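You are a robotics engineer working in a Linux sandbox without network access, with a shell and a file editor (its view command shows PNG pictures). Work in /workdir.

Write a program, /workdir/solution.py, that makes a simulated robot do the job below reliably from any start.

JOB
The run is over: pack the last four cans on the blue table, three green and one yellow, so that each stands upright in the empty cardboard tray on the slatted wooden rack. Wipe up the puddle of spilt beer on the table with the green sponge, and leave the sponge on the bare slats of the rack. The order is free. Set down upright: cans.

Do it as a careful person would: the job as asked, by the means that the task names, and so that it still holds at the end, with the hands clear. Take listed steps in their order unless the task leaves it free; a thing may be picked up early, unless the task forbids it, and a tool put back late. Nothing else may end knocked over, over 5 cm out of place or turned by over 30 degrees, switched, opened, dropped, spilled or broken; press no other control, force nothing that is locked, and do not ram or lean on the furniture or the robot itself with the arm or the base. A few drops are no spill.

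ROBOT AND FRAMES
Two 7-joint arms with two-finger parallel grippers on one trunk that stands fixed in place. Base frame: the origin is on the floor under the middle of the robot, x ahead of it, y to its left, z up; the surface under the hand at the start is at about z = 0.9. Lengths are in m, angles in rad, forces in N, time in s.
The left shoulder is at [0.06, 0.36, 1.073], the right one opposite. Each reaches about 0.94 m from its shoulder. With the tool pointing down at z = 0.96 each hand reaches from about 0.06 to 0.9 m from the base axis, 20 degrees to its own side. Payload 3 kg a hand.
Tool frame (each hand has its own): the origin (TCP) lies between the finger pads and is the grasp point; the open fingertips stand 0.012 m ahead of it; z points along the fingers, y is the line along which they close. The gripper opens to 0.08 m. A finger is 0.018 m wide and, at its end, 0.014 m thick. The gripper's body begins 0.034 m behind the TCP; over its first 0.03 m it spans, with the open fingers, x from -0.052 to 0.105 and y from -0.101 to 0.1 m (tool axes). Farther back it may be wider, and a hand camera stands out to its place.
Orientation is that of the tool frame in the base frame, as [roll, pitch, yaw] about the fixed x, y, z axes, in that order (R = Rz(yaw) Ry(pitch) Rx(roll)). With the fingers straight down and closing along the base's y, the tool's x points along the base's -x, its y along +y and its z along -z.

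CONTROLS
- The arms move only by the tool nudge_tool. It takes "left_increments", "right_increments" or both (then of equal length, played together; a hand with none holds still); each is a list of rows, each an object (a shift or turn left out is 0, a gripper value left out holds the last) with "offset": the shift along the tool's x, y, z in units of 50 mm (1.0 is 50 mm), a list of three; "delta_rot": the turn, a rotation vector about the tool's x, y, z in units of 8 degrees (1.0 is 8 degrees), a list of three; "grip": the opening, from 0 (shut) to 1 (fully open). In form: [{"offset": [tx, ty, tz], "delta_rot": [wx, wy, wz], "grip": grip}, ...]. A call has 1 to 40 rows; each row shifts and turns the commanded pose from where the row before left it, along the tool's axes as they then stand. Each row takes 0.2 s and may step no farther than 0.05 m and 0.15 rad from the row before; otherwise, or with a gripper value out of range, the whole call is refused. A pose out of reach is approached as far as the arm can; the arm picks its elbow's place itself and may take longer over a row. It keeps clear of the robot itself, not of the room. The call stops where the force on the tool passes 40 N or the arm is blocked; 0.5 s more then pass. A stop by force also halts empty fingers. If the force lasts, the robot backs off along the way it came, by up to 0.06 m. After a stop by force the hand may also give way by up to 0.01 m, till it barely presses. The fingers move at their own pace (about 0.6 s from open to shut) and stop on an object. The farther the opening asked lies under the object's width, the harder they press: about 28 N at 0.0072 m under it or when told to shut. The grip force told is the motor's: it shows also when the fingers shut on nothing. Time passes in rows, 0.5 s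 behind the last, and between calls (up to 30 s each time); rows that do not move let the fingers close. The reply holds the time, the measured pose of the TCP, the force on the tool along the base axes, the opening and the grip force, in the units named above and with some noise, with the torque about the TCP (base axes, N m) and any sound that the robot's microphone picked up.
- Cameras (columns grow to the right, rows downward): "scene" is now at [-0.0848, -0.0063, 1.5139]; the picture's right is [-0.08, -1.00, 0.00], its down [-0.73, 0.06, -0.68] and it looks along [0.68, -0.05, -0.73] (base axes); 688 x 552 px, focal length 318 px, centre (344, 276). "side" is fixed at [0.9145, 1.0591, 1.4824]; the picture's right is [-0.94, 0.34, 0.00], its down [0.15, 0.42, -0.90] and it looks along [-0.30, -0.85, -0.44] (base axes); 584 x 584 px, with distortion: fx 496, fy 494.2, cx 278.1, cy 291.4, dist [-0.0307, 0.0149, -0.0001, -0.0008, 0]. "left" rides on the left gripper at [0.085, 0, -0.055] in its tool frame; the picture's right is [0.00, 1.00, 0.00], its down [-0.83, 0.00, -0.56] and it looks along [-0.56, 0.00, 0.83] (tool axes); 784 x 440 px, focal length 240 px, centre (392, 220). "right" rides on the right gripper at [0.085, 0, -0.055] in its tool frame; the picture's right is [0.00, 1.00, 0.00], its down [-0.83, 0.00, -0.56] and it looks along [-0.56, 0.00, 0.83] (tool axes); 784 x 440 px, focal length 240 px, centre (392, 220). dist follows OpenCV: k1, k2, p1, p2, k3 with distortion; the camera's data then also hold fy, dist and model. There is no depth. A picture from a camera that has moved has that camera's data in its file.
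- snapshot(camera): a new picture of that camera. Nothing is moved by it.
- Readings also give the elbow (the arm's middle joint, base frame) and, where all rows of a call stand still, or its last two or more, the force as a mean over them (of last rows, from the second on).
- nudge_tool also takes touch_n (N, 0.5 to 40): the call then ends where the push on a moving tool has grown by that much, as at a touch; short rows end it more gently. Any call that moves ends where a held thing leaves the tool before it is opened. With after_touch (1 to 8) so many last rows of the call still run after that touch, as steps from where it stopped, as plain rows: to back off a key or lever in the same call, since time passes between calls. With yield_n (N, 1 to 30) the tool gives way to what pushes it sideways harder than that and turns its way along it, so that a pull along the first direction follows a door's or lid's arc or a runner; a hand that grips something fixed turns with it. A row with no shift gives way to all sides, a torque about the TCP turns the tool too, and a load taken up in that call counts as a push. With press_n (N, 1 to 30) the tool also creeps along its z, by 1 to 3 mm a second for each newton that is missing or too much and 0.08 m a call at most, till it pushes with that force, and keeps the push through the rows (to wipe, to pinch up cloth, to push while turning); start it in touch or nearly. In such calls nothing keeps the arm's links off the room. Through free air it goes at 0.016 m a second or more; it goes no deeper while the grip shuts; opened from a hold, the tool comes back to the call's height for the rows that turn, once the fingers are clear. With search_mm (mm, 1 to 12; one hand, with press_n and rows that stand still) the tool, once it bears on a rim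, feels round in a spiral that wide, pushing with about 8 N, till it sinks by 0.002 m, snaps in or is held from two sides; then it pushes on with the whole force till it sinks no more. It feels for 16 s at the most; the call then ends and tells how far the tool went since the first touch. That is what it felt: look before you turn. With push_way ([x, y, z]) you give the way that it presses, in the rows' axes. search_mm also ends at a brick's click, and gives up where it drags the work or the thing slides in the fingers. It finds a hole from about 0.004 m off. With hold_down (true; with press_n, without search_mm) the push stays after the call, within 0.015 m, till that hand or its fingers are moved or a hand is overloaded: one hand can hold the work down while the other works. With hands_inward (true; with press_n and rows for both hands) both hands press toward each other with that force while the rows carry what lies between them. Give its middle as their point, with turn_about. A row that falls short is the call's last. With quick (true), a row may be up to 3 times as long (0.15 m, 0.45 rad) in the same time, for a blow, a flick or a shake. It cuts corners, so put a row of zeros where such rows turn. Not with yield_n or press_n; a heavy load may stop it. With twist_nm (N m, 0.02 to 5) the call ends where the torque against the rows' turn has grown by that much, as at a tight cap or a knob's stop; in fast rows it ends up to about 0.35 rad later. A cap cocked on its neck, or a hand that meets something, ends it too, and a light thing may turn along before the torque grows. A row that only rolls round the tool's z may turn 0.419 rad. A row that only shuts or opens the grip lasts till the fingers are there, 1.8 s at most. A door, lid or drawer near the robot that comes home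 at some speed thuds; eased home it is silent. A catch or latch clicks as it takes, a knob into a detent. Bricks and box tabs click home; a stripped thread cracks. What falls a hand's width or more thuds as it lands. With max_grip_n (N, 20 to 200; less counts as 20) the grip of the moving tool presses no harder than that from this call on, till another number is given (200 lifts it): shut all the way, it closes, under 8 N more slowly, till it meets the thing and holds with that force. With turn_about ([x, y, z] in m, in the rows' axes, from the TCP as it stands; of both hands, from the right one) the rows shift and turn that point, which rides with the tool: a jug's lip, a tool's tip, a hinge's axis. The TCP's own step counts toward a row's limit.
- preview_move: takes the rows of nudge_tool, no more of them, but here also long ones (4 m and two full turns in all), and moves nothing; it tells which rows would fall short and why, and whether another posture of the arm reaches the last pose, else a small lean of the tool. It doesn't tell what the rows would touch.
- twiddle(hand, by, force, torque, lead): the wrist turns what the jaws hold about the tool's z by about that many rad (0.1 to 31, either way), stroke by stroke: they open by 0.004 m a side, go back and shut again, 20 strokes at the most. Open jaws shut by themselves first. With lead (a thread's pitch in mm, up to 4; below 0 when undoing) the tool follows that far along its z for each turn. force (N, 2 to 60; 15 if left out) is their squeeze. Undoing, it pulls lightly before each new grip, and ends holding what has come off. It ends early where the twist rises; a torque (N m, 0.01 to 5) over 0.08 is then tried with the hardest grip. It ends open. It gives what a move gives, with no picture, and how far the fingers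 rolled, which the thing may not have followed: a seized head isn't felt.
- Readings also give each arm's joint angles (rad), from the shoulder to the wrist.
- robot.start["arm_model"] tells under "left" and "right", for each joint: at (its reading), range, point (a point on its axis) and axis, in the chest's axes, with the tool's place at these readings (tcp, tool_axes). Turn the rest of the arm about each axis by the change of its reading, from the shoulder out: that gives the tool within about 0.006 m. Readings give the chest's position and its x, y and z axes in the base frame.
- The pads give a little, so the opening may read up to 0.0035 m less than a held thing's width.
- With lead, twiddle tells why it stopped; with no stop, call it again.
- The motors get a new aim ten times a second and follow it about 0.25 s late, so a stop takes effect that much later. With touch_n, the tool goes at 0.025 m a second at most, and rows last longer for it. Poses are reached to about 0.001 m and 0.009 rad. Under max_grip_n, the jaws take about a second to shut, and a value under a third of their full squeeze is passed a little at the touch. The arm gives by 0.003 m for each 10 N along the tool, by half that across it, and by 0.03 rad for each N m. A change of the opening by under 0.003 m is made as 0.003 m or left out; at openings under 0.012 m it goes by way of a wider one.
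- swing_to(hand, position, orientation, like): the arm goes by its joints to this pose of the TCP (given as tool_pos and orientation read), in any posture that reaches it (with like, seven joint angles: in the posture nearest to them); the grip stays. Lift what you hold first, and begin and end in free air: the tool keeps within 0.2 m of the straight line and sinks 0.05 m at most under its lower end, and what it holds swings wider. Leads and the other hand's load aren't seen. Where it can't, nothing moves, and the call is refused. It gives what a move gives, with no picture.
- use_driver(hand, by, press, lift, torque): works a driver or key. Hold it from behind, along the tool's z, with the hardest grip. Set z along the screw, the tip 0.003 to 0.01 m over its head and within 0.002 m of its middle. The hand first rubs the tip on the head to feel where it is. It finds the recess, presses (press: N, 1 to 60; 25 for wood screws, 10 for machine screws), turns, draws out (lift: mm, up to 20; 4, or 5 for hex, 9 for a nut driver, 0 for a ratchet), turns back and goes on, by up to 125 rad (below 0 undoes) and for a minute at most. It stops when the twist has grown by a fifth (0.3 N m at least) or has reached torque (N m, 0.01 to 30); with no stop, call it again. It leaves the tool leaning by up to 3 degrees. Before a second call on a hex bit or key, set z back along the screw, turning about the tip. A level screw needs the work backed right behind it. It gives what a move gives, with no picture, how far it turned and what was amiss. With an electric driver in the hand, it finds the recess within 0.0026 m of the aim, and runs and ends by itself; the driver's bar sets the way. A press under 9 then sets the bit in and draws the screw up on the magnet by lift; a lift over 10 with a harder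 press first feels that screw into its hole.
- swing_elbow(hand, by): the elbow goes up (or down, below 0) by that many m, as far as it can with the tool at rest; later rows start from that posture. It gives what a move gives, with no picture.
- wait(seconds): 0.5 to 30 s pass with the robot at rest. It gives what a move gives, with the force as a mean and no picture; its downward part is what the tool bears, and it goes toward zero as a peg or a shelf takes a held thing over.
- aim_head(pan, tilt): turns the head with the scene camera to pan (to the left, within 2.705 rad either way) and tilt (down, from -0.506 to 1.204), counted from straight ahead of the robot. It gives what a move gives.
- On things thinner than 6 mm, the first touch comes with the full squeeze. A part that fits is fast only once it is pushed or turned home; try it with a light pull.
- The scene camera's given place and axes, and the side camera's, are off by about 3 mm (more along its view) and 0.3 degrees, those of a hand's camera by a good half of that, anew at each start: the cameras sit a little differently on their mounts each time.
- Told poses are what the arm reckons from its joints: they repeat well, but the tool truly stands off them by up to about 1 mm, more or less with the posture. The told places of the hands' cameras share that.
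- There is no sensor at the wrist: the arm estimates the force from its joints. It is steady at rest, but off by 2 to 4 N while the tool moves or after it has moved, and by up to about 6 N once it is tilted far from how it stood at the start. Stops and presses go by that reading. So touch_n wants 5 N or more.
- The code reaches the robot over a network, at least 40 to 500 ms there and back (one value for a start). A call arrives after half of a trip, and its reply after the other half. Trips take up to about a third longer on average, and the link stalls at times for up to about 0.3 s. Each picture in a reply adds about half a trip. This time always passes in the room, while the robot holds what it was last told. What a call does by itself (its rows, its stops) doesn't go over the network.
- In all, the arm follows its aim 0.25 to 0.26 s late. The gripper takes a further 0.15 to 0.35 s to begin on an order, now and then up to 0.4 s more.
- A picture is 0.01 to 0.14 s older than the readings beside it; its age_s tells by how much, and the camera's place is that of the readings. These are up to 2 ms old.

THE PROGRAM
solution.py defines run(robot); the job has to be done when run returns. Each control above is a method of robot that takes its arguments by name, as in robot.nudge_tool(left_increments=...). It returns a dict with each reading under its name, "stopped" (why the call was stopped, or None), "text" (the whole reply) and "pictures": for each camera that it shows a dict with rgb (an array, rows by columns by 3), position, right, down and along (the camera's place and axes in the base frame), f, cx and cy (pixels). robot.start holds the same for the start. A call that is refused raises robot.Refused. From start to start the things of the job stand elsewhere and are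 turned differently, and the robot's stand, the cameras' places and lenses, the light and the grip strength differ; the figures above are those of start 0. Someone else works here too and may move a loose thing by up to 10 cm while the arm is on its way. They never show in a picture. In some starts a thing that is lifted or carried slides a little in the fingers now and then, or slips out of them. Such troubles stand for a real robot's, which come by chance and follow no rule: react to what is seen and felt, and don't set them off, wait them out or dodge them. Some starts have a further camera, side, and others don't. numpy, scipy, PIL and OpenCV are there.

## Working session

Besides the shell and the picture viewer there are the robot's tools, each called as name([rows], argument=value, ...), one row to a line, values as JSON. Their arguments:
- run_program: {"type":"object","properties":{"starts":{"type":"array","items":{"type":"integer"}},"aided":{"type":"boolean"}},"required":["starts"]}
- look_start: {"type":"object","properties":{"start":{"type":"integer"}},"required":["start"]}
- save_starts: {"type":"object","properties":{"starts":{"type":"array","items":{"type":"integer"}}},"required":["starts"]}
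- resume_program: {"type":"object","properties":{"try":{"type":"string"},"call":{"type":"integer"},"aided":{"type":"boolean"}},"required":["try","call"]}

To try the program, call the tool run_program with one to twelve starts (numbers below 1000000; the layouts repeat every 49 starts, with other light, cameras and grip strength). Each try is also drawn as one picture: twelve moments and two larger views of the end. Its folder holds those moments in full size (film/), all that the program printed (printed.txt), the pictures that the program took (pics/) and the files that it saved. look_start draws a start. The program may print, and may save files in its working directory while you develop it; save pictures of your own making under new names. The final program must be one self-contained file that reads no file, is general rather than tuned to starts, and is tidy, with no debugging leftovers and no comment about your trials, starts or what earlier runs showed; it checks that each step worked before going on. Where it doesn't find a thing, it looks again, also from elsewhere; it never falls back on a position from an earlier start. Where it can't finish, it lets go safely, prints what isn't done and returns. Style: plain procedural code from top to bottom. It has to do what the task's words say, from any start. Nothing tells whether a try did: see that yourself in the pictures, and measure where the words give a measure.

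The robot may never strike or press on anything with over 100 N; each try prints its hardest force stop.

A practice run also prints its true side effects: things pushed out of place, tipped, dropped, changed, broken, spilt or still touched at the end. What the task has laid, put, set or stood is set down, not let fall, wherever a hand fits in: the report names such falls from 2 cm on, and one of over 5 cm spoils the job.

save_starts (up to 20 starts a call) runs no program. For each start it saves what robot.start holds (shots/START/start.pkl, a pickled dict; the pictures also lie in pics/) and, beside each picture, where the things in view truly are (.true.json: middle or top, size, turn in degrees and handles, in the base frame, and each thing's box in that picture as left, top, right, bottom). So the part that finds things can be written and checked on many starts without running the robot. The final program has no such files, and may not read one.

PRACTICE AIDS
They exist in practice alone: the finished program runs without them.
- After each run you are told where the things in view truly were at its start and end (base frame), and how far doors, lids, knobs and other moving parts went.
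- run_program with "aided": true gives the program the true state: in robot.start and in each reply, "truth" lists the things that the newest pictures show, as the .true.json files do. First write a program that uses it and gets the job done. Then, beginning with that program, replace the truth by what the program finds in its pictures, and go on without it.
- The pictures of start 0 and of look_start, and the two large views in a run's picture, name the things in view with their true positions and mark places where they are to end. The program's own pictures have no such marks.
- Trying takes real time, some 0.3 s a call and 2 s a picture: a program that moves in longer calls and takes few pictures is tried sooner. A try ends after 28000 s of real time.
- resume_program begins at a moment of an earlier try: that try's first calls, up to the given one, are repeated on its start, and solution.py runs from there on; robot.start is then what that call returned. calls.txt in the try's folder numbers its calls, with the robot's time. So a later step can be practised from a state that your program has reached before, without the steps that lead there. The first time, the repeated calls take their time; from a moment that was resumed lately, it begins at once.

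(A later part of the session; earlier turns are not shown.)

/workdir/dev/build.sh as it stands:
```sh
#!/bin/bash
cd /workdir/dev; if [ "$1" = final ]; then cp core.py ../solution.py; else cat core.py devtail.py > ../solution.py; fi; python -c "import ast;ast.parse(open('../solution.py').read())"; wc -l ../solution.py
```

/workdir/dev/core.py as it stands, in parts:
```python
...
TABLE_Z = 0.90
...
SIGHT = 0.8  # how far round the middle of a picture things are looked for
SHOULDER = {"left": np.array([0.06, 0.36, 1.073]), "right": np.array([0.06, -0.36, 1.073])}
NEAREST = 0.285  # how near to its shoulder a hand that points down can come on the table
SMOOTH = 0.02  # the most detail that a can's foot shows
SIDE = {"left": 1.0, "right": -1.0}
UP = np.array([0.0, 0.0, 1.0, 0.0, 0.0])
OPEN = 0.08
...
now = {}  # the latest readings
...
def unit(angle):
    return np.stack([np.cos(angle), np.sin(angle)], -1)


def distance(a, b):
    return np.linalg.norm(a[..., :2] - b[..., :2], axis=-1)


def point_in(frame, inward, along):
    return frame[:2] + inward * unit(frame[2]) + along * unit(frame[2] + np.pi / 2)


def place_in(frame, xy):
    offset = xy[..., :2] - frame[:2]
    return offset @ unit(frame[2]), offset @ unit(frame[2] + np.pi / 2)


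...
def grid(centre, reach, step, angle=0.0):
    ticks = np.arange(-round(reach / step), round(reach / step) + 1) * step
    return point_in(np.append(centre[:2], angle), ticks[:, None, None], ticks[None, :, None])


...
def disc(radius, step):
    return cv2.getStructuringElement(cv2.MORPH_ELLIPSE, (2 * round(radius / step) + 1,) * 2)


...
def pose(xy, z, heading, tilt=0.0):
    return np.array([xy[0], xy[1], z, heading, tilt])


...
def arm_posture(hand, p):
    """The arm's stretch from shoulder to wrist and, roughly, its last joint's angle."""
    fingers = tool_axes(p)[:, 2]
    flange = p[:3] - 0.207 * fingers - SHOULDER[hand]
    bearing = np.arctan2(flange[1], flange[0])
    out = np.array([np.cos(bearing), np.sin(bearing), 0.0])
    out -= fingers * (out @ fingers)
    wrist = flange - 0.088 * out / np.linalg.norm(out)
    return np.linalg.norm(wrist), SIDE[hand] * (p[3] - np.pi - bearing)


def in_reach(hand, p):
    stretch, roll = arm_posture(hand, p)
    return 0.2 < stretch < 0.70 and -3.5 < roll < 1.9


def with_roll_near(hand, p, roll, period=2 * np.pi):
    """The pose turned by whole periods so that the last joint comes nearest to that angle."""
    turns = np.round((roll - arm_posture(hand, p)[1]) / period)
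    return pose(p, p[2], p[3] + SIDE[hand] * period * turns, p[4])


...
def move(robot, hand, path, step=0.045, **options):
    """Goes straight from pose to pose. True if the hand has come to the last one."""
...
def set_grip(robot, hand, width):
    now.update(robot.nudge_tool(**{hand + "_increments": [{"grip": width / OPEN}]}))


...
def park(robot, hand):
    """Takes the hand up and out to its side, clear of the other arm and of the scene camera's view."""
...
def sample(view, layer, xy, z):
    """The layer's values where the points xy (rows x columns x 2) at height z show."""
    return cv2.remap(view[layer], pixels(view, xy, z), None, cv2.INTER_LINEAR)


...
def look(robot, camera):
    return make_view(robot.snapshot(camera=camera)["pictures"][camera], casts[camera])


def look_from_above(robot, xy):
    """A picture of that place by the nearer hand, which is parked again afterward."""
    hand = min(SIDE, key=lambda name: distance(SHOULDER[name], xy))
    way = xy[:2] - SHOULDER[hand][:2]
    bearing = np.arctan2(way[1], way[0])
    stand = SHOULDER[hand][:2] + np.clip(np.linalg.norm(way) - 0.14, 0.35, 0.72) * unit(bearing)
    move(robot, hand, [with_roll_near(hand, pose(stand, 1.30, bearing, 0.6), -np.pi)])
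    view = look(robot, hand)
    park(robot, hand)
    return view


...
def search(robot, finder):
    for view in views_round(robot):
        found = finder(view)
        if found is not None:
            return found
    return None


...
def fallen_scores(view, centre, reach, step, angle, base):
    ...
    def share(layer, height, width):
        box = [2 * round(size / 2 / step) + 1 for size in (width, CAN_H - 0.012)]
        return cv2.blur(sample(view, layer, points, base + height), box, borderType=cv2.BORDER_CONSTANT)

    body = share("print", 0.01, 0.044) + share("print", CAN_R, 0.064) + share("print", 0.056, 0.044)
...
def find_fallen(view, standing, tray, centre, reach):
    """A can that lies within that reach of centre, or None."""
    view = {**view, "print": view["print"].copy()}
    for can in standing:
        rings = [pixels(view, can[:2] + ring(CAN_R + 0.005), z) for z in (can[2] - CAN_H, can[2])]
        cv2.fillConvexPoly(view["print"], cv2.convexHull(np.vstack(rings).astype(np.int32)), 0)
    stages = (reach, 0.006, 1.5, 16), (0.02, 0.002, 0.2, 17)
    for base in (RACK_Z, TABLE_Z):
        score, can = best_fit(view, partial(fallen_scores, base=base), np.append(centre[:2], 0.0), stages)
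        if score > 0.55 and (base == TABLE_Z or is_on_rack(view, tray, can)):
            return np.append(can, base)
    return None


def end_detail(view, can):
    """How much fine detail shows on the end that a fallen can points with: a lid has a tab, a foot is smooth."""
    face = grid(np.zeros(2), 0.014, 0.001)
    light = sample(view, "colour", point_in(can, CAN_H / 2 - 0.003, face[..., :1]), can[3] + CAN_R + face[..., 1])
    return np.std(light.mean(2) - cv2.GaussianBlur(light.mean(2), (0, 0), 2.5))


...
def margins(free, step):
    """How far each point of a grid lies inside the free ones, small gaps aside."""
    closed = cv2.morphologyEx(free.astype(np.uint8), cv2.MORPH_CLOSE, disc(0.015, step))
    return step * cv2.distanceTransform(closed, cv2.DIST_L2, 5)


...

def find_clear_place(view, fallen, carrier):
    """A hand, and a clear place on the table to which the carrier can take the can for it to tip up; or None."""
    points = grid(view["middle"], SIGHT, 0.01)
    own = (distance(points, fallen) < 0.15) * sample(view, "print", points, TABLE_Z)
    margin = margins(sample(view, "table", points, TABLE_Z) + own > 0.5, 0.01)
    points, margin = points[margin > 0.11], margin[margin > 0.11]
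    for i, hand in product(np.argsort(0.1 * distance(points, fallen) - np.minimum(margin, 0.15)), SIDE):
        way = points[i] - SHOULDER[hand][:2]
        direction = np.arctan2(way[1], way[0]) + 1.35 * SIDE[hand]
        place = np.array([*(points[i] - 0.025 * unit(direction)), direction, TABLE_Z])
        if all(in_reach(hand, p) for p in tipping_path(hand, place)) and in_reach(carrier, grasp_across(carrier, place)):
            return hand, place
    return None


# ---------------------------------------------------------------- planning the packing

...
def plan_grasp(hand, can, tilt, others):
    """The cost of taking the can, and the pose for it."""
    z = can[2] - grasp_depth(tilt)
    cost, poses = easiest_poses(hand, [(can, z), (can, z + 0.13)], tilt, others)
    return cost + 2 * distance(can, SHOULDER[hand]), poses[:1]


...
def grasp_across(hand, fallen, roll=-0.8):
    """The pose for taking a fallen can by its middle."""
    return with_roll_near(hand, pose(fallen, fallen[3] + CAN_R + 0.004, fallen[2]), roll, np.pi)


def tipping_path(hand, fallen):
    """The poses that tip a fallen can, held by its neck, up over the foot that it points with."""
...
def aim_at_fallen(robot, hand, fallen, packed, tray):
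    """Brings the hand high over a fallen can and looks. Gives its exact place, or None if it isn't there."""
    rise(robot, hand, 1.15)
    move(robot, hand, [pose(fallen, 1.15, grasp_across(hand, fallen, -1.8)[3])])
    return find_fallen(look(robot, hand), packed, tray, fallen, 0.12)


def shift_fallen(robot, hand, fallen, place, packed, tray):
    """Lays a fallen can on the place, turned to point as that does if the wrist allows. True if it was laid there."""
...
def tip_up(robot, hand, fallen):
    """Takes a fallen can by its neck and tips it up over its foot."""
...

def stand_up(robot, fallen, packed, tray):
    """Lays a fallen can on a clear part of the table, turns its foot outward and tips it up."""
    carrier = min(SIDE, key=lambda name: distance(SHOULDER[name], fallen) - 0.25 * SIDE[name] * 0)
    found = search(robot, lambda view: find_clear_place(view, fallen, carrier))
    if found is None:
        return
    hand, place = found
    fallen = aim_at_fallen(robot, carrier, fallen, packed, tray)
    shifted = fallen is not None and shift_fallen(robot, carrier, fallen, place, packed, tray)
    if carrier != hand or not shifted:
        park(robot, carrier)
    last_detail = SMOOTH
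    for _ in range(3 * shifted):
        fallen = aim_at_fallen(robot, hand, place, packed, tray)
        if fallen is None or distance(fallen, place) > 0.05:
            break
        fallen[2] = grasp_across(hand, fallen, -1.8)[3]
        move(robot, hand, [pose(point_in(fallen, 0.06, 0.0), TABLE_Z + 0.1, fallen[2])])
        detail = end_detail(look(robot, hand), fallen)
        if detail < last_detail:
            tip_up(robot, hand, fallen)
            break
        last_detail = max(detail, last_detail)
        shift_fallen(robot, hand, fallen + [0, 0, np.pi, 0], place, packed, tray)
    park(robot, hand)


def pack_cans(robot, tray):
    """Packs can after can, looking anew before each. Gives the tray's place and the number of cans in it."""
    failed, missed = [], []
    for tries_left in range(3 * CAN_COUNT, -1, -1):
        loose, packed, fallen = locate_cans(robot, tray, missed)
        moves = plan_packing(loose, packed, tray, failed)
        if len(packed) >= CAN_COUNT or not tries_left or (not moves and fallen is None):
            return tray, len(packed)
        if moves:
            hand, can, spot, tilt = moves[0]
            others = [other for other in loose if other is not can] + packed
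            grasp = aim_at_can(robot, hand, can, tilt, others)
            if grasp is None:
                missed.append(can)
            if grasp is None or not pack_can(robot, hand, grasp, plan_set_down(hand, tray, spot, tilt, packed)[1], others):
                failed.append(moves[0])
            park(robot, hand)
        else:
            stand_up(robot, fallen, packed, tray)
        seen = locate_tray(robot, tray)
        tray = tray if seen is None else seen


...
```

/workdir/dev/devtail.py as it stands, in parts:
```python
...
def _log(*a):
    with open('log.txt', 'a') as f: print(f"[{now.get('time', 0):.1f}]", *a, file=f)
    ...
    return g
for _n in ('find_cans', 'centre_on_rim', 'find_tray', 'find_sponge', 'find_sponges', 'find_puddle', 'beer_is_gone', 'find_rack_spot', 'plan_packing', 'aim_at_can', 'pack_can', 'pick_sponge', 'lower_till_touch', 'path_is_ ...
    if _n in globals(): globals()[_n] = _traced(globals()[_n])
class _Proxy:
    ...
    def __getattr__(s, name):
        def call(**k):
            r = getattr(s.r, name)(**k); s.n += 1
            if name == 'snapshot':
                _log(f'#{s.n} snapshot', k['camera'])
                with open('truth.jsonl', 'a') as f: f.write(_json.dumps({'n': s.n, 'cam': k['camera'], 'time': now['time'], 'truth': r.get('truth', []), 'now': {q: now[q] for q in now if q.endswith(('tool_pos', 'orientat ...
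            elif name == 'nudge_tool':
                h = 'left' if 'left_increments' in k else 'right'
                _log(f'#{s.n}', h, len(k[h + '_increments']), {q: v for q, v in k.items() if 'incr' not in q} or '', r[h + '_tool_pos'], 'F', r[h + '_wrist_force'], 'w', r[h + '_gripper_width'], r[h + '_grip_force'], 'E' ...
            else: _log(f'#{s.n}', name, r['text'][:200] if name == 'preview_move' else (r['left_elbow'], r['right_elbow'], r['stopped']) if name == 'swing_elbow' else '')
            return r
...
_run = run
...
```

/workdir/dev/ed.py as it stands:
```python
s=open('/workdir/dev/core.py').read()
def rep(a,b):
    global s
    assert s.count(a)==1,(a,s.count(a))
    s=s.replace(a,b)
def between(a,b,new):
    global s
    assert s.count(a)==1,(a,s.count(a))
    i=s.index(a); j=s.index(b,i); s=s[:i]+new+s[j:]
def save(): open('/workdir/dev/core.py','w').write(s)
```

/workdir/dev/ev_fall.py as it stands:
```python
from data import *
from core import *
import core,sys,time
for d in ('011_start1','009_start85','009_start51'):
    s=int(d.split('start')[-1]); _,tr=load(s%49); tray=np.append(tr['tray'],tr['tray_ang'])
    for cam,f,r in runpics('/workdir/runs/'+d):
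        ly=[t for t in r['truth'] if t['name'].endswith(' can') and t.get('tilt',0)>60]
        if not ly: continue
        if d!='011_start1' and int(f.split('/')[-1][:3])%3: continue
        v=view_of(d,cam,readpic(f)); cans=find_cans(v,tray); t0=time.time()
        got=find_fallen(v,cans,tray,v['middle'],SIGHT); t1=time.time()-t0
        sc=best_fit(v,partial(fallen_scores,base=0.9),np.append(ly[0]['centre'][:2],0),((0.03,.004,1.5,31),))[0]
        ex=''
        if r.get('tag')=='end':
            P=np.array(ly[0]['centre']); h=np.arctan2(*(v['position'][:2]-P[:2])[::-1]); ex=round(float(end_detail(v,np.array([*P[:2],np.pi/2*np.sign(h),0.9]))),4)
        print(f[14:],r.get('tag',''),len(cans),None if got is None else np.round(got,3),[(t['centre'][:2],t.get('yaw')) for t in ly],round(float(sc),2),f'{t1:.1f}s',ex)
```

View /workdir/dev/a.png

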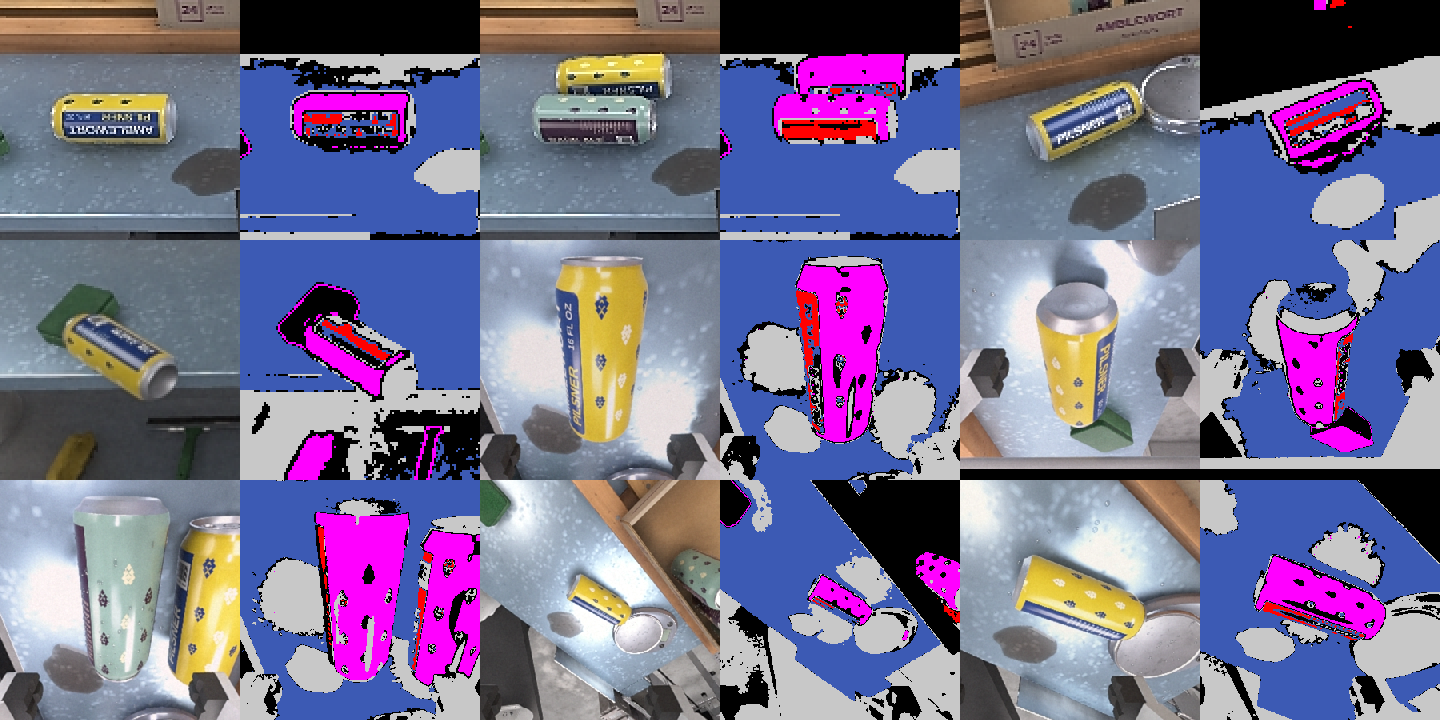

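```bash
cd /workdir/dev; python - <<'E'
from ed import *
rep('''        return cv2.blur(sample(view, layer, points, base + height), box, borderType=cv2.BORDER_CONSTANT)
''','''        filled = cv2.morphologyEx(sample(view, layer, points, base + height), cv2.MORPH_CLOSE, disc(0.014, step))
        return cv2.blur(filled, box, borderType=cv2.BORDER_CONSTANT)
''')
rep("if score > 0.55 and","if score > 0.7 and")
between("def find_clear_place(view","# ---------------------------------------------------------------- planning",'''def find_clear_place(view, fallen):
    """The hand to carry a fallen can, the hand to tip it up and a clear place on the table for that; or None."""
    points = grid(view["middle"], SIGHT, 0.01)
    own = (distance(points, fallen) < 0.15) * sample(view, "print", points, TABLE_Z)
    margin = margins(sample(view, "table", points, TABLE_Z) + own > 0.5, 0.01)
    points, margin = points[margin > 0.11], margin[margin > 0.11]
    order = np.argsort(0.1 * distance(points, fallen) - np.minimum(margin, 0.15))
    for carrier, i, hand in product(sorted(SIDE, key=lambda name: distance(SHOULDER[name], fallen)), order, SIDE):
        direction = bearing(SHOULDER[hand], points[i]) + 1.35 * SIDE[hand]
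        place = np.array([*(points[i] - 0.025 * unit(direction)), direction, TABLE_Z])
        if (all(in_reach(carrier, grasp_across(carrier, can)) for can in (fallen, place))
                and all(in_reach(hand, p) for p in tipping_path(hand, place))):
            return carrier, hand, place
    return None


''')
rep('''def point_in(frame''','''def bearing(a, b):
    return np.arctan2(b[1] - a[1], b[0] - a[0])


def point_in(frame''')
between("    flange = p[:3] - 0.207","def in_reach",'''    flange = p[:3] - 0.207 * fingers
    direction = bearing(SHOULDER[hand], flange)
    out = np.append(unit(direction), 0.0)
    out -= fingers * (out @ fingers)
    wrist = flange - 0.088 * out / np.linalg.norm(out)
    return np.linalg.norm(wrist - SHOULDER[hand]), SIDE[hand] * (p[3] - np.pi - direction)


''')
between("    way = xy[:2] - SHOULDER[hand][:2]","    view = look(robot, hand)\n    park",'''    direction = bearing(SHOULDER[hand], xy)
    stand = SHOULDER[hand][:2] + np.clip(distance(SHOULDER[hand], xy) - 0.14, 0.35, 0.72) * unit(direction)
    move(robot, hand, [with_roll_near(hand, pose(stand, 1.30, direction, 0.6), -np.pi)])
''')
rep("SMOOTH = 0.02 ","SMOOTH = 0.026 ")
between("def stand_up(robot","def pack_cans(",'''def stand_up(robot, fallen, packed, tray):
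    """Lays a fallen can on a clear part of the table, turns its foot outward and tips it up."""
    found = search(robot, lambda view: find_clear_place(view, fallen))
    if found is None:
        return
    carrier, hand, place = found
    fallen = aim_at_fallen(robot, carrier, fallen, packed, tray)
    laid = fallen is not None and shift_fallen(robot, carrier, fallen, place, packed, tray)
    if carrier != hand:
        park(robot, carrier)
    limit = SMOOTH
    for _ in range(3):
        fallen = aim_at_fallen(robot, hand, place, packed, tray) if laid else None
        if fallen is None or distance(fallen, place) > 0.05:
            break
        fallen[2] = grasp_across(hand, fallen, -1.8)[3]
        move(robot, hand, [pose(point_in(fallen, 0.06, 0.0), TABLE_Z + 0.1, fallen[2])])
        detail = end_detail(look(robot, hand), fallen)
        if detail < limit:
            tip_up(robot, hand, fallen)
            break
        limit = max(limit, 0.75 * detail)
        laid = shift_fallen(robot, hand, fallen + [0, 0, np.pi, 0], place, packed, tray)
    park(robot, hand)


''')
save()
E
python ev_fall.py | cut -c1-150 | grep -v "85/pics/1[1-9].*scene"
```

```text
011_start1/pics/023_left.png lean 0 [ 0.486  0.221 -1.575  0.9  ] [([0.484, 0.22], 0.0)] 0.96 0.4s 
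011_start1/pics/026_left.png mid 0 [ 0.485  0.217 -1.575  0.9  ] [([0.484, 0.22], 0.0)] 0.96 0.4s 
011_start1/pics/028_left.png end 0 [ 0.486  0.197 -1.525  0.9  ] [([0.484, 0.22], 0.0)] 0.83 0.4s 0.0506
011_start1/pics/031_left.png mid 0 [0.488 0.228 1.575 0.9  ] [([0.484, 0.22], 0.0)] 0.94 0.4s 
011_start1/pics/033_left.png end 0 [ 0.484  0.278 -1.475  0.9  ] [([0.484, 0.22], 0.0)] 0.85 0.4s 0.0186
011_start1/pics/037_scene.png  4 None [([0.484, 0.22], 0.0)] 0.73 0.4s 
011_start1/pics/047_left.png stood 0 [ 0.484  0.235 -1.55   0.9  ] [([0.48, 0.204], 0.0)] 0.84 0.4s 
011_start1/pics/079_left.png lean 0 [0.485 0.222 1.525 0.9  ] [([0.483, 0.22], -1.0), ([0.567, 0.206], 4.0)] 0.99 0.4s 
011_start1/pics/082_left.png mid 0 [0.491 0.225 1.6   0.9  ] [([0.483, 0.22], -1.0), ([0.567, 0.206], 4.0)] 1.0 0.4s 
011_start1/pics/084_left.png end 0 [ 0.488  0.268 -1.35   0.9  ] [([0.483, 0.22], -1.0), ([0.567, 0.206], 4.0)] 0.96 0.4s 0.044
011_start1/pics/086_left.png mid 0 [0.495 0.212 1.325 0.9  ] [([0.483, 0.22], -1.0), ([0.567, 0.206], 4.0)] 1.0 0.4s 
011_start1/pics/089_left.png end 0 [0.501 0.2   1.05  0.9  ] [([0.483, 0.22], -1.0), ([0.567, 0.206], 4.0)] 0.9 0.4s 0.0213
011_start1/pics/092_scene.png  2 [ 0.535  0.228 -0.825  0.9  ] [([0.483, 0.22], -1.0), ([0.567, 0.206], 4.0)] 1.0 0.4s 
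011_start1/pics/102_left.png stood 1 [ 0.516  0.238 -0.4    0.9  ] [([0.567, 0.209], 5.0)] 0.96 0.4s 
009_start85/pics/084_scene.png  3 [ 0.443  0.4   -0.475  0.9  ] [([0.431, 0.408], 59.0)] 0.95 0.4s 
009_start85/pics/087_left.png  3 [ 0.43  0.41 -0.55  0.9 ] [([0.431, 0.408], 59.0)] 0.95 0.4s 
009_start85/pics/090_scene.png  3 [ 0.437  0.395 -0.275  0.9  ] [([0.431, 0.408], 59.0)] 0.96 0.4s 
009_start85/pics/093_left.png  0 [ 0.432  0.405 -0.525  0.9  ] [([0.431, 0.408], 59.0)] 0.91 0.4s 
009_start85/pics/096_scene.png  3 [ 0.437  0.393 -0.275  0.9  ] [([0.431, 0.408], 59.0)] 0.96 0.4s 
009_start85/pics/105_left.png  3 None [([0.431, 0.408], 59.0)] 0.77 0.4s 
009_start85/pics/114_left.png  0 [ 0.687  0.477 -0.525  0.942] [([0.431, 0.408], 59.0)] 0.94 0.2s 
009_start85/pics/126_left.png  3 None [([0.431, 0.408], 59.0)] 0.78 0.4s 
009_start85/pics/135_left.png  0 [ 0.653  0.476 -0.6    0.942] [([0.431, 0.408], 59.0)] 0.96 0.2s 
009_start85/pics/147_left.png  4 None [([0.431, 0.408], 59.0)] 0.77 0.4s 
009_start85/pics/207_right.png  0 [ 0.811  0.564 -1.7    0.942] [([0.431, 0.408], 59.0)] 0.64 0.2s 
009_start85/pics/222_right.png  0 [ 0.414  0.389 -0.725  0.9  ] [([0.431, 0.408], 59.0)] 0.98 0.4s 
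009_start51/pics/081_scene.png  3 [0.375 0.363 0.9   0.9  ] [([0.355, 0.334], 147.0)] 0.84 0.4s 
009_start51/pics/099_right.png  0 [ 0.758 -0.107  0.75   0.942] [([0.355, 0.334], 147.0)] 0.85 0.2s 
009_start51/pics/102_scene.png  3 [0.375 0.363 0.9   0.9  ] [([0.355, 0.334], 147.0)] 0.83 0.4s 
009_start51/pics/126_scene.png  3 [0.366 0.355 0.975 0.9  ] [([0.353, 0.334], 150.0)] 0.76 0.4s 
```

```bash
cd /workdir/dev; python - <<'E'
from ed import *
rep('''        filled = cv2.morphologyEx(sample(view, layer, points, base + height), cv2.MORPH_CLOSE, disc(0.014, step))
        return cv2.blur(filled, box, borderType=cv2.BORDER_CONSTANT)
''','''        mask = sample(view, layer, points, base + height)
        filled = 0.3 * mask + 0.7 * cv2.morphologyEx(mask, cv2.MORPH_CLOSE, disc(0.014, step))
        return cv2.blur(filled, box, borderType=cv2.BORDER_CONSTANT)
''')
rep("if score > 0.7 and","if score > 0.62 and")
save()
t=open('devtail.py').read()
t=t.replace("'stand_up', 'find_lying'","'stand_up', 'find_fallen', 'find_can_near', 'find_clear_place', 'end_detail', 'shift_fallen', 'tip_up'").replace("'centre_on_rim', ","").replace("'find_sponges', ","")
t=t.replace("""                with open('truth.jsonl', 'a')""","""                for q in r.get('truth', []):
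                    if q['name'].endswith(' can') and q.get('tilt', 0) > 8: _log('   TRUE', q['name'], q['centre'], 'tilt', q['tilt'], 'dir', round(np.radians(q['yaw'] + 90), 2))
                with open('truth.jsonl', 'a')""")
open('devtail.py','w').write(t)
E
python ev_fall.py | cut -c1-150 | grep -v "85/pics/1[1-9].*scene" | grep "scene\|mid\|lean"
cat > exp_topple.py <<'E'

def _topple(robot):
    now.update(robot.start)
    for hand in SIDE: park(robot, hand)
    T = robot.snapshot(camera='scene')['truth']
    open('truth.jsonl', 'a').close()
    cans = [np.append(t['centre'][:2], 1.057) for t in T if t['name'].endswith(' can')]
    tray = [t for t in T if t['name'] == 'empty tray'][0]; tray = np.array([*tray.get('top', tray.get('centre'))[:2], np.radians(tray['yaw'] + 90)])
    rng = np.random.default_rng(int(np.asarray(robot.start['pictures']['scene']['rgb'], float).sum()) % 100000)
    can = sorted(cans, key=lambda c: -place_in(tray, c)[1])[rng.integers(2)]
    others = [c for c in cans if c is not can]
    while True:
        goal = point_in(tray, rng.uniform(-0.36, -0.24), rng.uniform(0.05, 0.5))
        if min(distance(goal, c) for c in others) > 0.2: break
    hand = min(SIDE, key=lambda h: distance(SHOULDER[h], can) + distance(SHOULDER[h], goal))
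    g, = plan_grasp(hand, can, 0.0, others)[1]
    move(robot, hand, [g + 0.1 * UP, g + 0.04 * UP]); move(robot, hand, [g], step=0.015); set_grip(robot, hand, 0)
    while True:
        p = with_roll_near(hand, pose(goal, 1.035, rng.uniform(0, 6.28), 0.6), -0.8)
        if in_reach(hand, p): break
    move(robot, hand, [g + 0.18 * UP, pose(p, 1.2, p[3], 0), p]); set_grip(robot, hand, OPEN); robot.wait(seconds=2); park(robot, hand)
    _log('TOPPLED at', np.round(goal, 3))
def run(robot):
    robot = _Proxy(robot); _topple(robot); start = dict(robot.start); robot.start = {**start, **{k: v for k, v in now.items() if k != 'pictures' and k != 'head pan, tilt'}}; _run(robot)
E
cat core.py devtail.py exp_topple.py > ../solution.py
```

```text
011_start1/pics/023_left.png lean 0 [ 0.488  0.221 -1.55   0.9  ] [([0.484, 0.22], 0.0)] 0.91 0.4s 
011_start1/pics/026_left.png mid 0 [ 0.485  0.219 -1.575  0.9  ] [([0.484, 0.22], 0.0)] 0.89 0.4s 
011_start1/pics/031_left.png mid 0 [0.488 0.228 1.575 0.9  ] [([0.484, 0.22], 0.0)] 0.87 0.4s 
011_start1/pics/037_scene.png  4 None [([0.484, 0.22], 0.0)] 0.65 0.4s 
011_start1/pics/079_left.png lean 0 [0.485 0.222 1.525 0.9  ] [([0.483, 0.22], -1.0), ([0.567, 0.206], 4.0)] 0.94 0.4s 
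011_start1/pics/082_left.png mid 0 [0.489 0.223 1.575 0.9  ] [([0.483, 0.22], -1.0), ([0.567, 0.206], 4.0)] 0.93 0.4s 
011_start1/pics/086_left.png mid 0 [ 0.485  0.214 -1.6    0.9  ] [([0.483, 0.22], -1.0), ([0.567, 0.206], 4.0)] 0.92 0.4s 
011_start1/pics/092_scene.png  2 [ 0.535  0.247 -0.575  0.9  ] [([0.483, 0.22], -1.0), ([0.567, 0.206], 4.0)] 0.92 0.4s 
009_start85/pics/084_scene.png  3 [ 0.446  0.403 -0.475  0.9  ] [([0.431, 0.408], 59.0)] 0.8 0.4s 
009_start85/pics/090_scene.png  3 [ 0.44  0.4  -0.4   0.9 ] [([0.431, 0.408], 59.0)] 0.79 0.4s 
009_start85/pics/096_scene.png  3 [ 0.44  0.4  -0.4   0.9 ] [([0.431, 0.408], 59.0)] 0.79 0.4s 
009_start51/pics/081_scene.png  3 [0.374 0.362 0.9   0.9  ] [([0.355, 0.334], 147.0)] 0.74 0.4s 
009_start51/pics/102_scene.png  3 [0.374 0.361 0.9   0.9  ] [([0.355, 0.334], 147.0)] 0.73 0.4s 
009_start51/pics/126_scene.png  3 [0.366 0.355 0.975 0.9  ] [([0.353, 0.334], 150.0)] 0.69 0.4s 
```

run_program(starts=[101,102,103,104], aided=true)

```text
start 101: the program ran to its end; ended at 344 s after 170 calls; force stops 0; side effects: can tipped; picture: runs/014_start101/film.png
truly, at the start (base frame, m): dark ale can middle [0.347, -0.124, 0.978], turned 111.0 degrees; empty tray top [0.762, -0.121, 0.945], turned -89.0 degrees; dark ale can middle [0.336, -0.279, 0.978], turned 5.0 degrees; dark ale can middle [0.348, -0.35, 0.978], turned 38.0 degrees; pilsner can middle [0.425, 0.089, 0.978], turned 46.0 degrees; sponge middle [0.527, 0.271, 0.916]; slatted rack top [0.83, 0.095, 0.942], turned -90.0 degrees; can tab middle [0.417, 0.096, 1.054], turned to -0.0 degrees (shut 0.0, open 85.0); can tab middle [0.353, -0.133, 1.054], turned to -0.0 degrees (shut 0.0, open 85.0); can tab middle [0.328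, -0.271, 1.054], turned to -0.0 degrees (shut 0.0, open 85.0); can tab middle [0.34, -0.356, 1.054], turned to -0.0 degrees (shut 0.0, open 85.0); scale power key middle [0.526, -0.246, 0.924], slid to -0.0 (shut 0.0, open 0.002); digital scale middle [0.516, -0.18, 0.917], turned 41.0 degrees; scale zero key middle [0.58, -0.198, 0.924], slid to -0.0 (shut 0.0, open 0.002); empty tray middle [0.762, -0.121, 0.979], turned -89.0 degrees
truly, at the end (base frame, m): dark ale can middle [0.504, 0.554, 0.933], turned -115.0 degrees; empty tray top [0.762, -0.121, 0.945], turned -89.0 degrees; dark ale can middle [0.686, -0.17, 1.023], turned 5.0 degrees; dark ale can middle [0.687, -0.269, 1.023], turned 45.0 degrees; pilsner can middle [0.679, 0.016, 1.023], turned 46.0 degrees; sponge middle [0.706, 0.361, 0.958]; slatted rack top [0.83, 0.095, 0.942], turned -90.0 degrees; far outfeed clamp knob middle [0.448, -0.79, 1.007], turned to 0.0 degrees (shut 0.0, open 180.0); can tab middle [0.435, 0.586, 0.922], turned to 0.0 degrees (shut 0.0, open 85.0); red stop button middle [0.65, 0.633, 0.967], slid to -0.0 (shut 0.0, open 0.005)
truly, parts that move: can tab turns from 0 (shut) to 85 (open) degrees: -0 at the start, -0 to -0 on the way, -0 at the end; can tab turns from 0 (shut) to 85 (open) degrees: -0 at the start, -0 to -0 on the way, -0 at the end; can tab turns from 0 (shut) to 85 (open) degrees: -0 at the start, -0 to -0 on the way, -0 at the end; can tab turns from 0 (shut) to 85 (open) degrees: -0 at the start, -0 to -0 on the way, -0 at the end; scale power key slides from 0 (shut) to 2 (open) mm: -0 at the start, -0 to -0 on the way, -0 at the end; scale zero key slides from 0 (shut) to 2 (open) mm: -0 at the start, -0 to -0 on the way, -0 at the end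; red stop button slides from 0 (shut) to 5 (open) mm: -0 at the start, -0 to -0 on the way, -0 at the end; far outfeed clamp knob turns from 0 (shut) to 180 (open) degrees: 0 at the start, 0 to 0 on the way, 0 at the end
Not done: only 3 of the 4 cans stand in the tray.

start 102: the program ran to its end; ended at 399 s after 211 calls; force stops 0; side effects: none; picture: runs/014_start102/film.png
truly, at the start (base frame, m): dark ale can middle [0.383, -0.134, 0.978], turned -59.0 degrees; empty tray top [0.812, -0.121, 0.945], turned -89.0 degrees; dark ale can middle [0.386, -0.279, 0.978], turned 5.0 degrees; dark ale can middle [0.398, -0.35, 0.978], turned 38.0 degrees; pilsner can middle [0.543, 0.208, 0.978], turned 86.0 degrees; sponge middle [0.585, 0.318, 0.916]; slatted rack top [0.88, 0.095, 0.942], turned -90.0 degrees; can tab middle [0.532, 0.209, 1.054], turned to -0.0 degrees (shut 0.0, open 85.0); can tab middle [0.39, -0.356, 1.054], turned to -0.0 degrees (shut 0.0, open 85.0); can tab middle [0.378, -0.271, 1.054], turned to -0.0 degrees (shut 0.0, open 85.0); can tab middle [0.376, -0.126, 1.054], turned to -0.0 degrees (shut 0.0, open 85.0); scale power key middle [0.576, -0.246, 0.924], slid to -0.0 (shut 0.0, open 0.002); digital scale middle [0.566, -0.18, 0.917], turned 41.0 degrees; scale zero key middle [0.63, -0.198, 0.924], slid to -0.0 (shut 0.0, open 0.002)
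truly, at the end (base frame, m): dark ale can middle [0.514, 0.256, 0.978], turned 9.0 degrees; empty tray top [0.812, -0.121, 0.945], turned -89.0 degrees; dark ale can middle [0.735, -0.269, 1.023], turned -3.0 degrees; dark ale can middle [0.73, -0.085, 1.023], turned 134.0 degrees; pilsner can middle [0.731, 0.017, 1.023], turned 54.0 degrees; sponge middle [0.761, 0.434, 0.958]; slatted rack top [0.88, 0.095, 0.942], turned -90.0 degrees; can tab middle [0.504, 0.252, 1.054], turned to -0.0 degrees (shut 0.0, open 85.0); near outfeed clamp knob middle [0.302, -0.79, 1.007], turned to 0.0 degrees (shut 0.0, open 180.0); far outfeed clamp knob middle [0.498, -0.79, 1.007], turned to 0.0 degrees (shut 0.0, open 180.0)
truly, parts that move: can tab turns from 0 (shut) to 85 (open) degrees: -0 at the start, -0 to -0 on the way, -0 at the end; can tab turns from 0 (shut) to 85 (open) degrees: -0 at the start, -0 to -0 on the way, -0 at the end; can tab turns from 0 (shut) to 85 (open) degrees: -0 at the start, -0 to -0 on the way, -0 at the end; can tab turns from 0 (shut) to 85 (open) degrees: -0 at the start, -0 to -0 on the way, -0 at the end; scale power key slides from 0 (shut) to 2 (open) mm: -0 at the start, -0 to -0 on the way, -0 at the end; scale zero key slides from 0 (shut) to 2 (open) mm: -0 at the start, -0 to -0 on the way, -0 at the end; near outfeed clamp knob turns from 0 (shut) to 180 (open) degrees: 0 at the start, 0 to 0 on the way, 0 at the end; far outfeed clamp knob turns from 0 (shut) to 180 (open) degrees: 0 at the start, 0 to 0 on the way, 0 at the end
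Not done: only 3 of the 4 cans stand in the tray.

start 103: the program ran to its end; ended at 400 s after 202 calls; force stops 0; side effects: can tipped; can on the floor; can was dropped, not set down; picture: runs/014_start103/film.png
truly, at the start (base frame, m): dark ale can middle [0.392, -0.109, 0.978], turned 125.0 degrees; empty tray top [0.812, -0.021, 0.945], turned -89.0 degrees; dark ale can middle [0.386, -0.179, 0.978], turned 5.0 degrees; dark ale can middle [0.398, -0.25, 0.978], turned 38.0 degrees; pilsner can middle [0.522, 0.347, 0.978], turned 26.0 degrees; sponge middle [0.41, 0.388, 0.916]; slatted rack top [0.88, 0.195, 0.942], turned -90.0 degrees; can tab middle [0.517, 0.357, 1.054], turned to -0.0 degrees (shut 0.0, open 85.0); can tab middle [0.39, -0.256, 1.054], turned to -0.0 degrees (shut 0.0, open 85.0); scale power key middle [0.576, -0.145, 0.924], slid to -0.0 (shut 0.0, open 0.002); can tab middle [0.378, -0.171, 1.054], turned to -0.0 degrees (shut 0.0, open 85.0); can tab middle [0.4, -0.117, 1.054], turned to -0.0 degrees (shut 0.0, open 85.0); scale zero key middle [0.63, -0.098, 0.924], slid to -0.0 (shut 0.0, open 0.002); digital scale middle [0.566, -0.08, 0.917], turned 41.0 degrees; empty tray middle [0.812, -0.021, 0.979], turned -89.0 degrees; red stop button middle [0.7, 0.733, 0.967], slid to -0.0 (shut 0.0, open 0.005)
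truly, at the end (base frame, m): dark ale can middle [0.266, 0.317, 0.033], turned 142.0 degrees; empty tray top [0.812, -0.021, 0.945], turned -89.0 degrees; dark ale can middle [0.736, -0.068, 1.023], turned 79.0 degrees; dark ale can middle [0.738, -0.166, 1.023], turned 113.0 degrees; pilsner can middle [0.731, 0.118, 1.023], turned -6.0 degrees; sponge middle [0.761, 0.362, 0.958]; slatted rack top [0.88, 0.195, 0.942], turned -90.0 degrees; near outfeed clamp knob middle [0.302, -0.69, 1.007], turned to 0.0 degrees (shut 0.0, open 180.0); far outfeed clamp knob middle [0.498, -0.69, 1.007], turned to 0.0 degrees (shut 0.0, open 180.0); air regulator knob middle [0.439, -0.893, 1.236], turned to 0.0 degrees (shut -135.0, open 135.0)
truly, parts that move: can tab turns from 0 (shut) to 85 (open) degrees: -0 at the start, -0 to -0 on the way, -0 at the end; can tab turns from 0 (shut) to 85 (open) degrees: -0 at the start, -0 to -0 on the way, -0 at the end; scale power key slides from 0 (shut) to 2 (open) mm: -0 at the start, -0 to -0 on the way, -0 at the end; can tab turns from 0 (shut) to 85 (open) degrees: -0 at the start, -0 to -0 on the way, -0 at the end; can tab turns from 0 (shut) to 85 (open) degrees: -0 at the start, -0 to -0 on the way, -0 at the end; scale zero key slides from 0 (shut) to 2 (open) mm: -0 at the start, -0 to -0 on the way, -0 at the end; red stop button slides from 0 (shut) to 5 (open) mm: -0 at the start, -0 to -0 on the way, -0 at the end; near outfeed clamp knob turns from 0 (shut) to 180 (open) degrees: 0 at the start, 0 to 0 on the way, 0 at the end
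Not done: only 3 of the 4 cans stand in the tray.

start 104: the program ran to its end; ended at 328 s after 151 calls; force stops 0; side effects: none; picture: runs/014_start104/film.png
truly, at the start (base frame, m): dark ale can middle [0.39, -0.139, 0.978], turned 15.0 degrees; empty tray top [0.812, -0.071, 0.945], turned -89.0 degrees; dark ale can middle [0.386, -0.229, 0.978], turned 5.0 degrees; dark ale can middle [0.398, -0.3, 0.978], turned 38.0 degrees; pilsner can middle [0.457, 0.243, 0.978], turned -120.0 degrees; sponge middle [0.412, 0.132, 0.916]; slatted rack top [0.88, 0.145, 0.942], turned -90.0 degrees; can tab middle [0.466, 0.238, 1.054], turned to -0.0 degrees (shut 0.0, open 85.0); can tab middle [0.39, -0.306, 1.054], turned to -0.0 degrees (shut 0.0, open 85.0); scale power key middle [0.576, -0.196, 0.924], slid to -0.0 (shut 0.0, open 0.002); can tab middle [0.378, -0.221, 1.054], turned to -0.0 degrees (shut 0.0, open 85.0); scale zero key middle [0.63, -0.148, 0.924], slid to -0.0 (shut 0.0, open 0.002); can tab middle [0.38, -0.144, 1.054], turned to -0.0 degrees (shut 0.0, open 85.0); digital scale middle [0.566, -0.13, 0.917], turned 41.0 degrees; empty tray middle [0.812, -0.071, 0.979], turned -89.0 degrees
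truly, at the end (base frame, m): dark ale can middle [0.49, 0.381, 0.979], turned 128.0 degrees; empty tray top [0.812, -0.071, 0.945], turned -89.0 degrees; dark ale can middle [0.732, -0.119, 1.023], turned 37.0 degrees; dark ale can middle [0.736, -0.219, 1.023], turned 46.0 degrees; pilsner can middle [0.729, 0.064, 1.023], turned -175.0 degrees; sponge middle [0.761, 0.359, 0.958]; slatted rack top [0.88, 0.145, 0.942], turned -90.0 degrees; can tab middle [0.497, 0.374, 1.054], turned to -0.0 degrees (shut 0.0, open 85.0); near outfeed clamp knob middle [0.302, -0.74, 1.007], turned to 0.0 degrees (shut 0.0, open 180.0); far outfeed clamp knob middle [0.498, -0.74, 1.007], turned to 0.0 degrees (shut 0.0, open 180.0); air regulator knob middle [0.439, -0.944, 1.236], turned to 0.0 degrees (shut -135.0, open 135.0)
truly, parts that move: can tab turns from 0 (shut) to 85 (open) degrees: -0 at the start, -0 to -0 on the way, -0 at the end; can tab turns from 0 (shut) to 85 (open) degrees: -0 at the start, -0 to -0 on the way, -0 at the end; scale power key slides from 0 (shut) to 2 (open) mm: -0 at the start, -0 to -0 on the way, -0 at the end; can tab turns from 0 (shut) to 85 (open) degrees: -0 at the start, -0 to -0 on the way, -0 at the end; scale zero key slides from 0 (shut) to 2 (open) mm: -0 at the start, -0 to -0 on the way, -0 at the end; can tab turns from 0 (shut) to 85 (open) degrees: -0 at the start, -0 to -0 on the way, -0 at the end; near outfeed clamp knob turns from 0 (shut) to 180 (open) degrees: 0 at the start, 0 to 0 on the way, 0 at the end; far outfeed clamp knob turns from 0 (shut) to 180 (open) degrees: 0 at the start, 0 to 0 on the way, 0 at the end
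Not done: only 3 of the 4 cans stand in the tray.
```

```bash
cd /workdir/runs; cat > ../dev/lg.sh <<'E'
#!/bin/bash
# condensed log: vision results and stops
grep -v "swing_elbow\|aim_head\|preview_move\|find_tray\|locate_tray\|path_is_free -> True\|find_cans\|find_rack" $1/log.txt | grep -v "^\[[0-9.]*\] #[0-9]* \(left\|right\) .*[0-9]\]  $" | sed 's/ E \[[^]]*\]//; s/stopped in row/r/; s/the force on the tool changed.*/touch/; s/; the commanded.*//; s/dark ale can/G/; s/pilsner can/Y/' | uniq | cut -c1-${2:-150}
E
chmod +x ../dev/lg.sh; for s in 101 102; do echo == $s; ../dev/lg.sh 014_start$s | grep -v "snapshot" | awk '/pack_can -> True/{n++} n>=3' | awk '!(/TRUE/ && seen[$3 $4 $5]++)' | head -42; done
```

```text
== 101
[171.2] pack_can -> True
[175.5]    TRUE G [0.447, 0.406, 0.933] tilt 90 dir 4.59
[175.5] find_fallen -> [0.4511, 0.4268, 1.5, 0.9]
[175.5] plan_packing -> ()
[175.5] find_clear_place -> (left, left, [0.4666, 0.4226, 1.562, 0.9])
[179.6] find_fallen -> [0.4474, 0.403, 1.5, 0.9]
[196.7] #102 left 12 {'touch_n': 5} [0.4677, 0.4233, 0.9372] F [1.4, -0.1, -4.3] w 0.065 20.1 STOP r 11 (left hand): touch
[199.8] lower_till_touch -> 0.0002
[201.2] shift_fallen -> True
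[204.6]    TRUE G [0.468, 0.428, 0.933] tilt 90 dir 4.69
[204.6] find_fallen -> [0.467, 0.4285, 1.55, 0.9]
[206.8] end_detail -> 0.048920892
[233.0] #115 left 11 {'touch_n': 5} [0.4662, 0.4228, 0.9371] F [0.7, -1.7, -2.3] w 0.065 20.9 STOP r 10 (left hand): touch
[235.9] lower_till_touch -> 0.0001
[237.1] shift_fallen -> True
[240.5]    TRUE G [0.466, 0.423, 0.933] tilt 90 dir 1.57
[240.5] find_fallen -> [0.467, 0.4206, -1.575, 0.9]
[242.8] end_detail -> 0.015724272
[251.1] #126 left 25  [0.4665, 0.4177, 1.0118] F [2.8, -0.4, 1.0] w 0.0552 0.2 STOP r 12 (left hand): the held thing left the tool
[255.9] tip_up -> None
[260.6] stand_up -> None
[260.6]    TRUE G [0.467, 0.451, 0.933] tilt 90 dir 1.57
[260.6] find_fallen -> [0.4674, 0.4623, 1.525, 0.9]
[260.6] plan_packing -> ()
[260.6] find_clear_place -> (left, left, [0.5028, 0.5532, 1.8119, 0.9])
[264.6] find_fallen -> [0.4687, 0.4443, -1.575, 0.9]
[282.7] #140 left 29  [0.5026, 0.5533, 1.0014] F [1.8, 0.9, -1.3] w 0.028 0.1 STOP r 25 (left hand): the held thing left the tool
[290.0] shift_fallen -> False
[295.3] stand_up -> None
[295.3]    TRUE G [0.504, 0.554, 0.933] tilt 90 dir -0.44
[295.3] plan_packing -> ()
[295.3] find_puddle -> (<1017 pts [ 0.363 -0.017]>, <1478 pts [ 0.364 -0.013]>)
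[295.3] find_sponge -> [0.5228, 0.2705, 2.0344, 0.9]
[310.6] pick_sponge -> [0.5266, 0.2719, 2.0344, 0.9]
[316.0] #158 left 13 {'touch_n': 5} [0.3817, 0.0462, 0.9201] F [2.8, 0.6, 2.6] w 0.0281 13.4 STOP r 11 (left hand): touch
[319.1] lower_till_touch -> -0.0009
[330.6] #163 left 13 {'touch_n': 5} [0.7069, 0.3614, 0.962] F [0.2, -1.1, 2.2] w 0.0282 13.3 STOP r 11 (left hand): touch
[333.6] lower_till_touch -> -0.0010
[342.4] find_sponge -> [0.7008, 0.3596, 3.1416, 0.942]
[342.4] beer_is_gone -> True
[342.4] plan_packing -> ()
== 102
[142.2] pack_can -> True
[147.9]    TRUE G [0.469, -0.01, 0.933] tilt 90 dir 4.21
[147.9] plan_packing -> ((right, [0.4274, 0.0209, 1.057], (-0.0780, -0.0430), 0.0000))
[152.6] find_can_near -> None
[152.6] aim_at_can -> None
[159.1] find_fallen -> [0.4769, 0.0021, 1.05, 0.9]
[159.1] plan_packing -> ()
[159.1] find_clear_place -> (left, left, [0.4581, 0.1458, 0.9103, 0.9])
[164.2] find_fallen -> [0.4652, -0.012, 1.075, 0.9]
[181.8] #102 left 12 {'touch_n': 5} [0.4578, 0.146, 0.9375] F [0.5, 0.9, -1.7] w 0.0651 43.7 STOP r 11 (left hand): touch
[184.6] lower_till_touch -> 0.0005
[185.8] shift_fallen -> True
[188.8]    TRUE G [0.461, 0.147, 0.933] tilt 90 dir 4.03
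[188.8] find_fallen -> [0.4591, 0.1501, 0.875, 0.9]
[190.4] end_detail -> 0.08871012
[215.1] #115 left 12 {'touch_n': 5} [0.4583, 0.1463, 0.9372] F [-0.8, 1.5, -3.0] w 0.0651 43.3 STOP r 11 (left hand): touch
[217.8] lower_till_touch -> 0.0002
[219.0] shift_fallen -> True
[222.0]    TRUE G [0.461, 0.145, 0.933] tilt 90 dir 0.93
[222.0] find_fallen -> [0.4601, 0.1418, 0.925, 0.9]
[223.6] end_detail -> 0.04294024
[236.4] #127 left 5 {'touch_n': 5} [0.5286, 0.2326, 1.0366] F [0.7, -0.3, -6.7] w 0.0655 43.6 STOP r 3 (left hand): touch
[238.5] tip_up -> None
[243.1] stand_up -> None
[243.1] plan_packing -> ()
[243.1] find_puddle -> (<1063 pts [ 0.421 -0.011]>, <1393 pts [ 0.423 -0.005]>)
[243.1] find_sponge -> [0.5816, 0.3227, 0.9273, 0.9]
[255.7] pick_sponge -> [0.5854, 0.3181, 0.9273, 0.9]
[259.0] #145 left 13 {'touch_n': 5} [0.4431, 0.0479, 0.9327] F [1.2, 0.8, -0.6] w 0.0265 14.9 STOP r 5 (left hand): touch
[260.7] lower_till_touch -> 0.0117
[271.8] #150 left 14 {'touch_n': 5} [0.7625, 0.434, 0.9623] F [1.3, 0.6, 2.1] w 0.0265 14.8 STOP r 12 (left hand): touch
[274.7] lower_till_touch -> -0.0007
[281.9]    TRUE G [0.479, 0.189, 0.933] tilt 90 dir 0.47
[281.9] find_sponge -> [0.7519, 0.4367, 0.0454, 0.942]
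[281.9] beer_is_gone -> True
[281.9] find_fallen -> [0.4986, 0.1963, 0.45, 0.9]
[281.9] plan_packing -> ()
[281.9] find_clear_place -> (left, left, [0.4492, 0.175, 0.9629, 0.9])
[285.8] find_fallen -> [0.4767, 0.182, 0.475, 0.9]
[302.3] #167 left 12 {'touch_n': 5} [0.4496, 0.1749, 0.9368] F [0.4, 0.6, -3.2] w 0.0651 43.3 STOP r 11 (left hand): touch
[305.1] lower_till_touch -> -0.0002
[306.2] shift_fallen -> True
```

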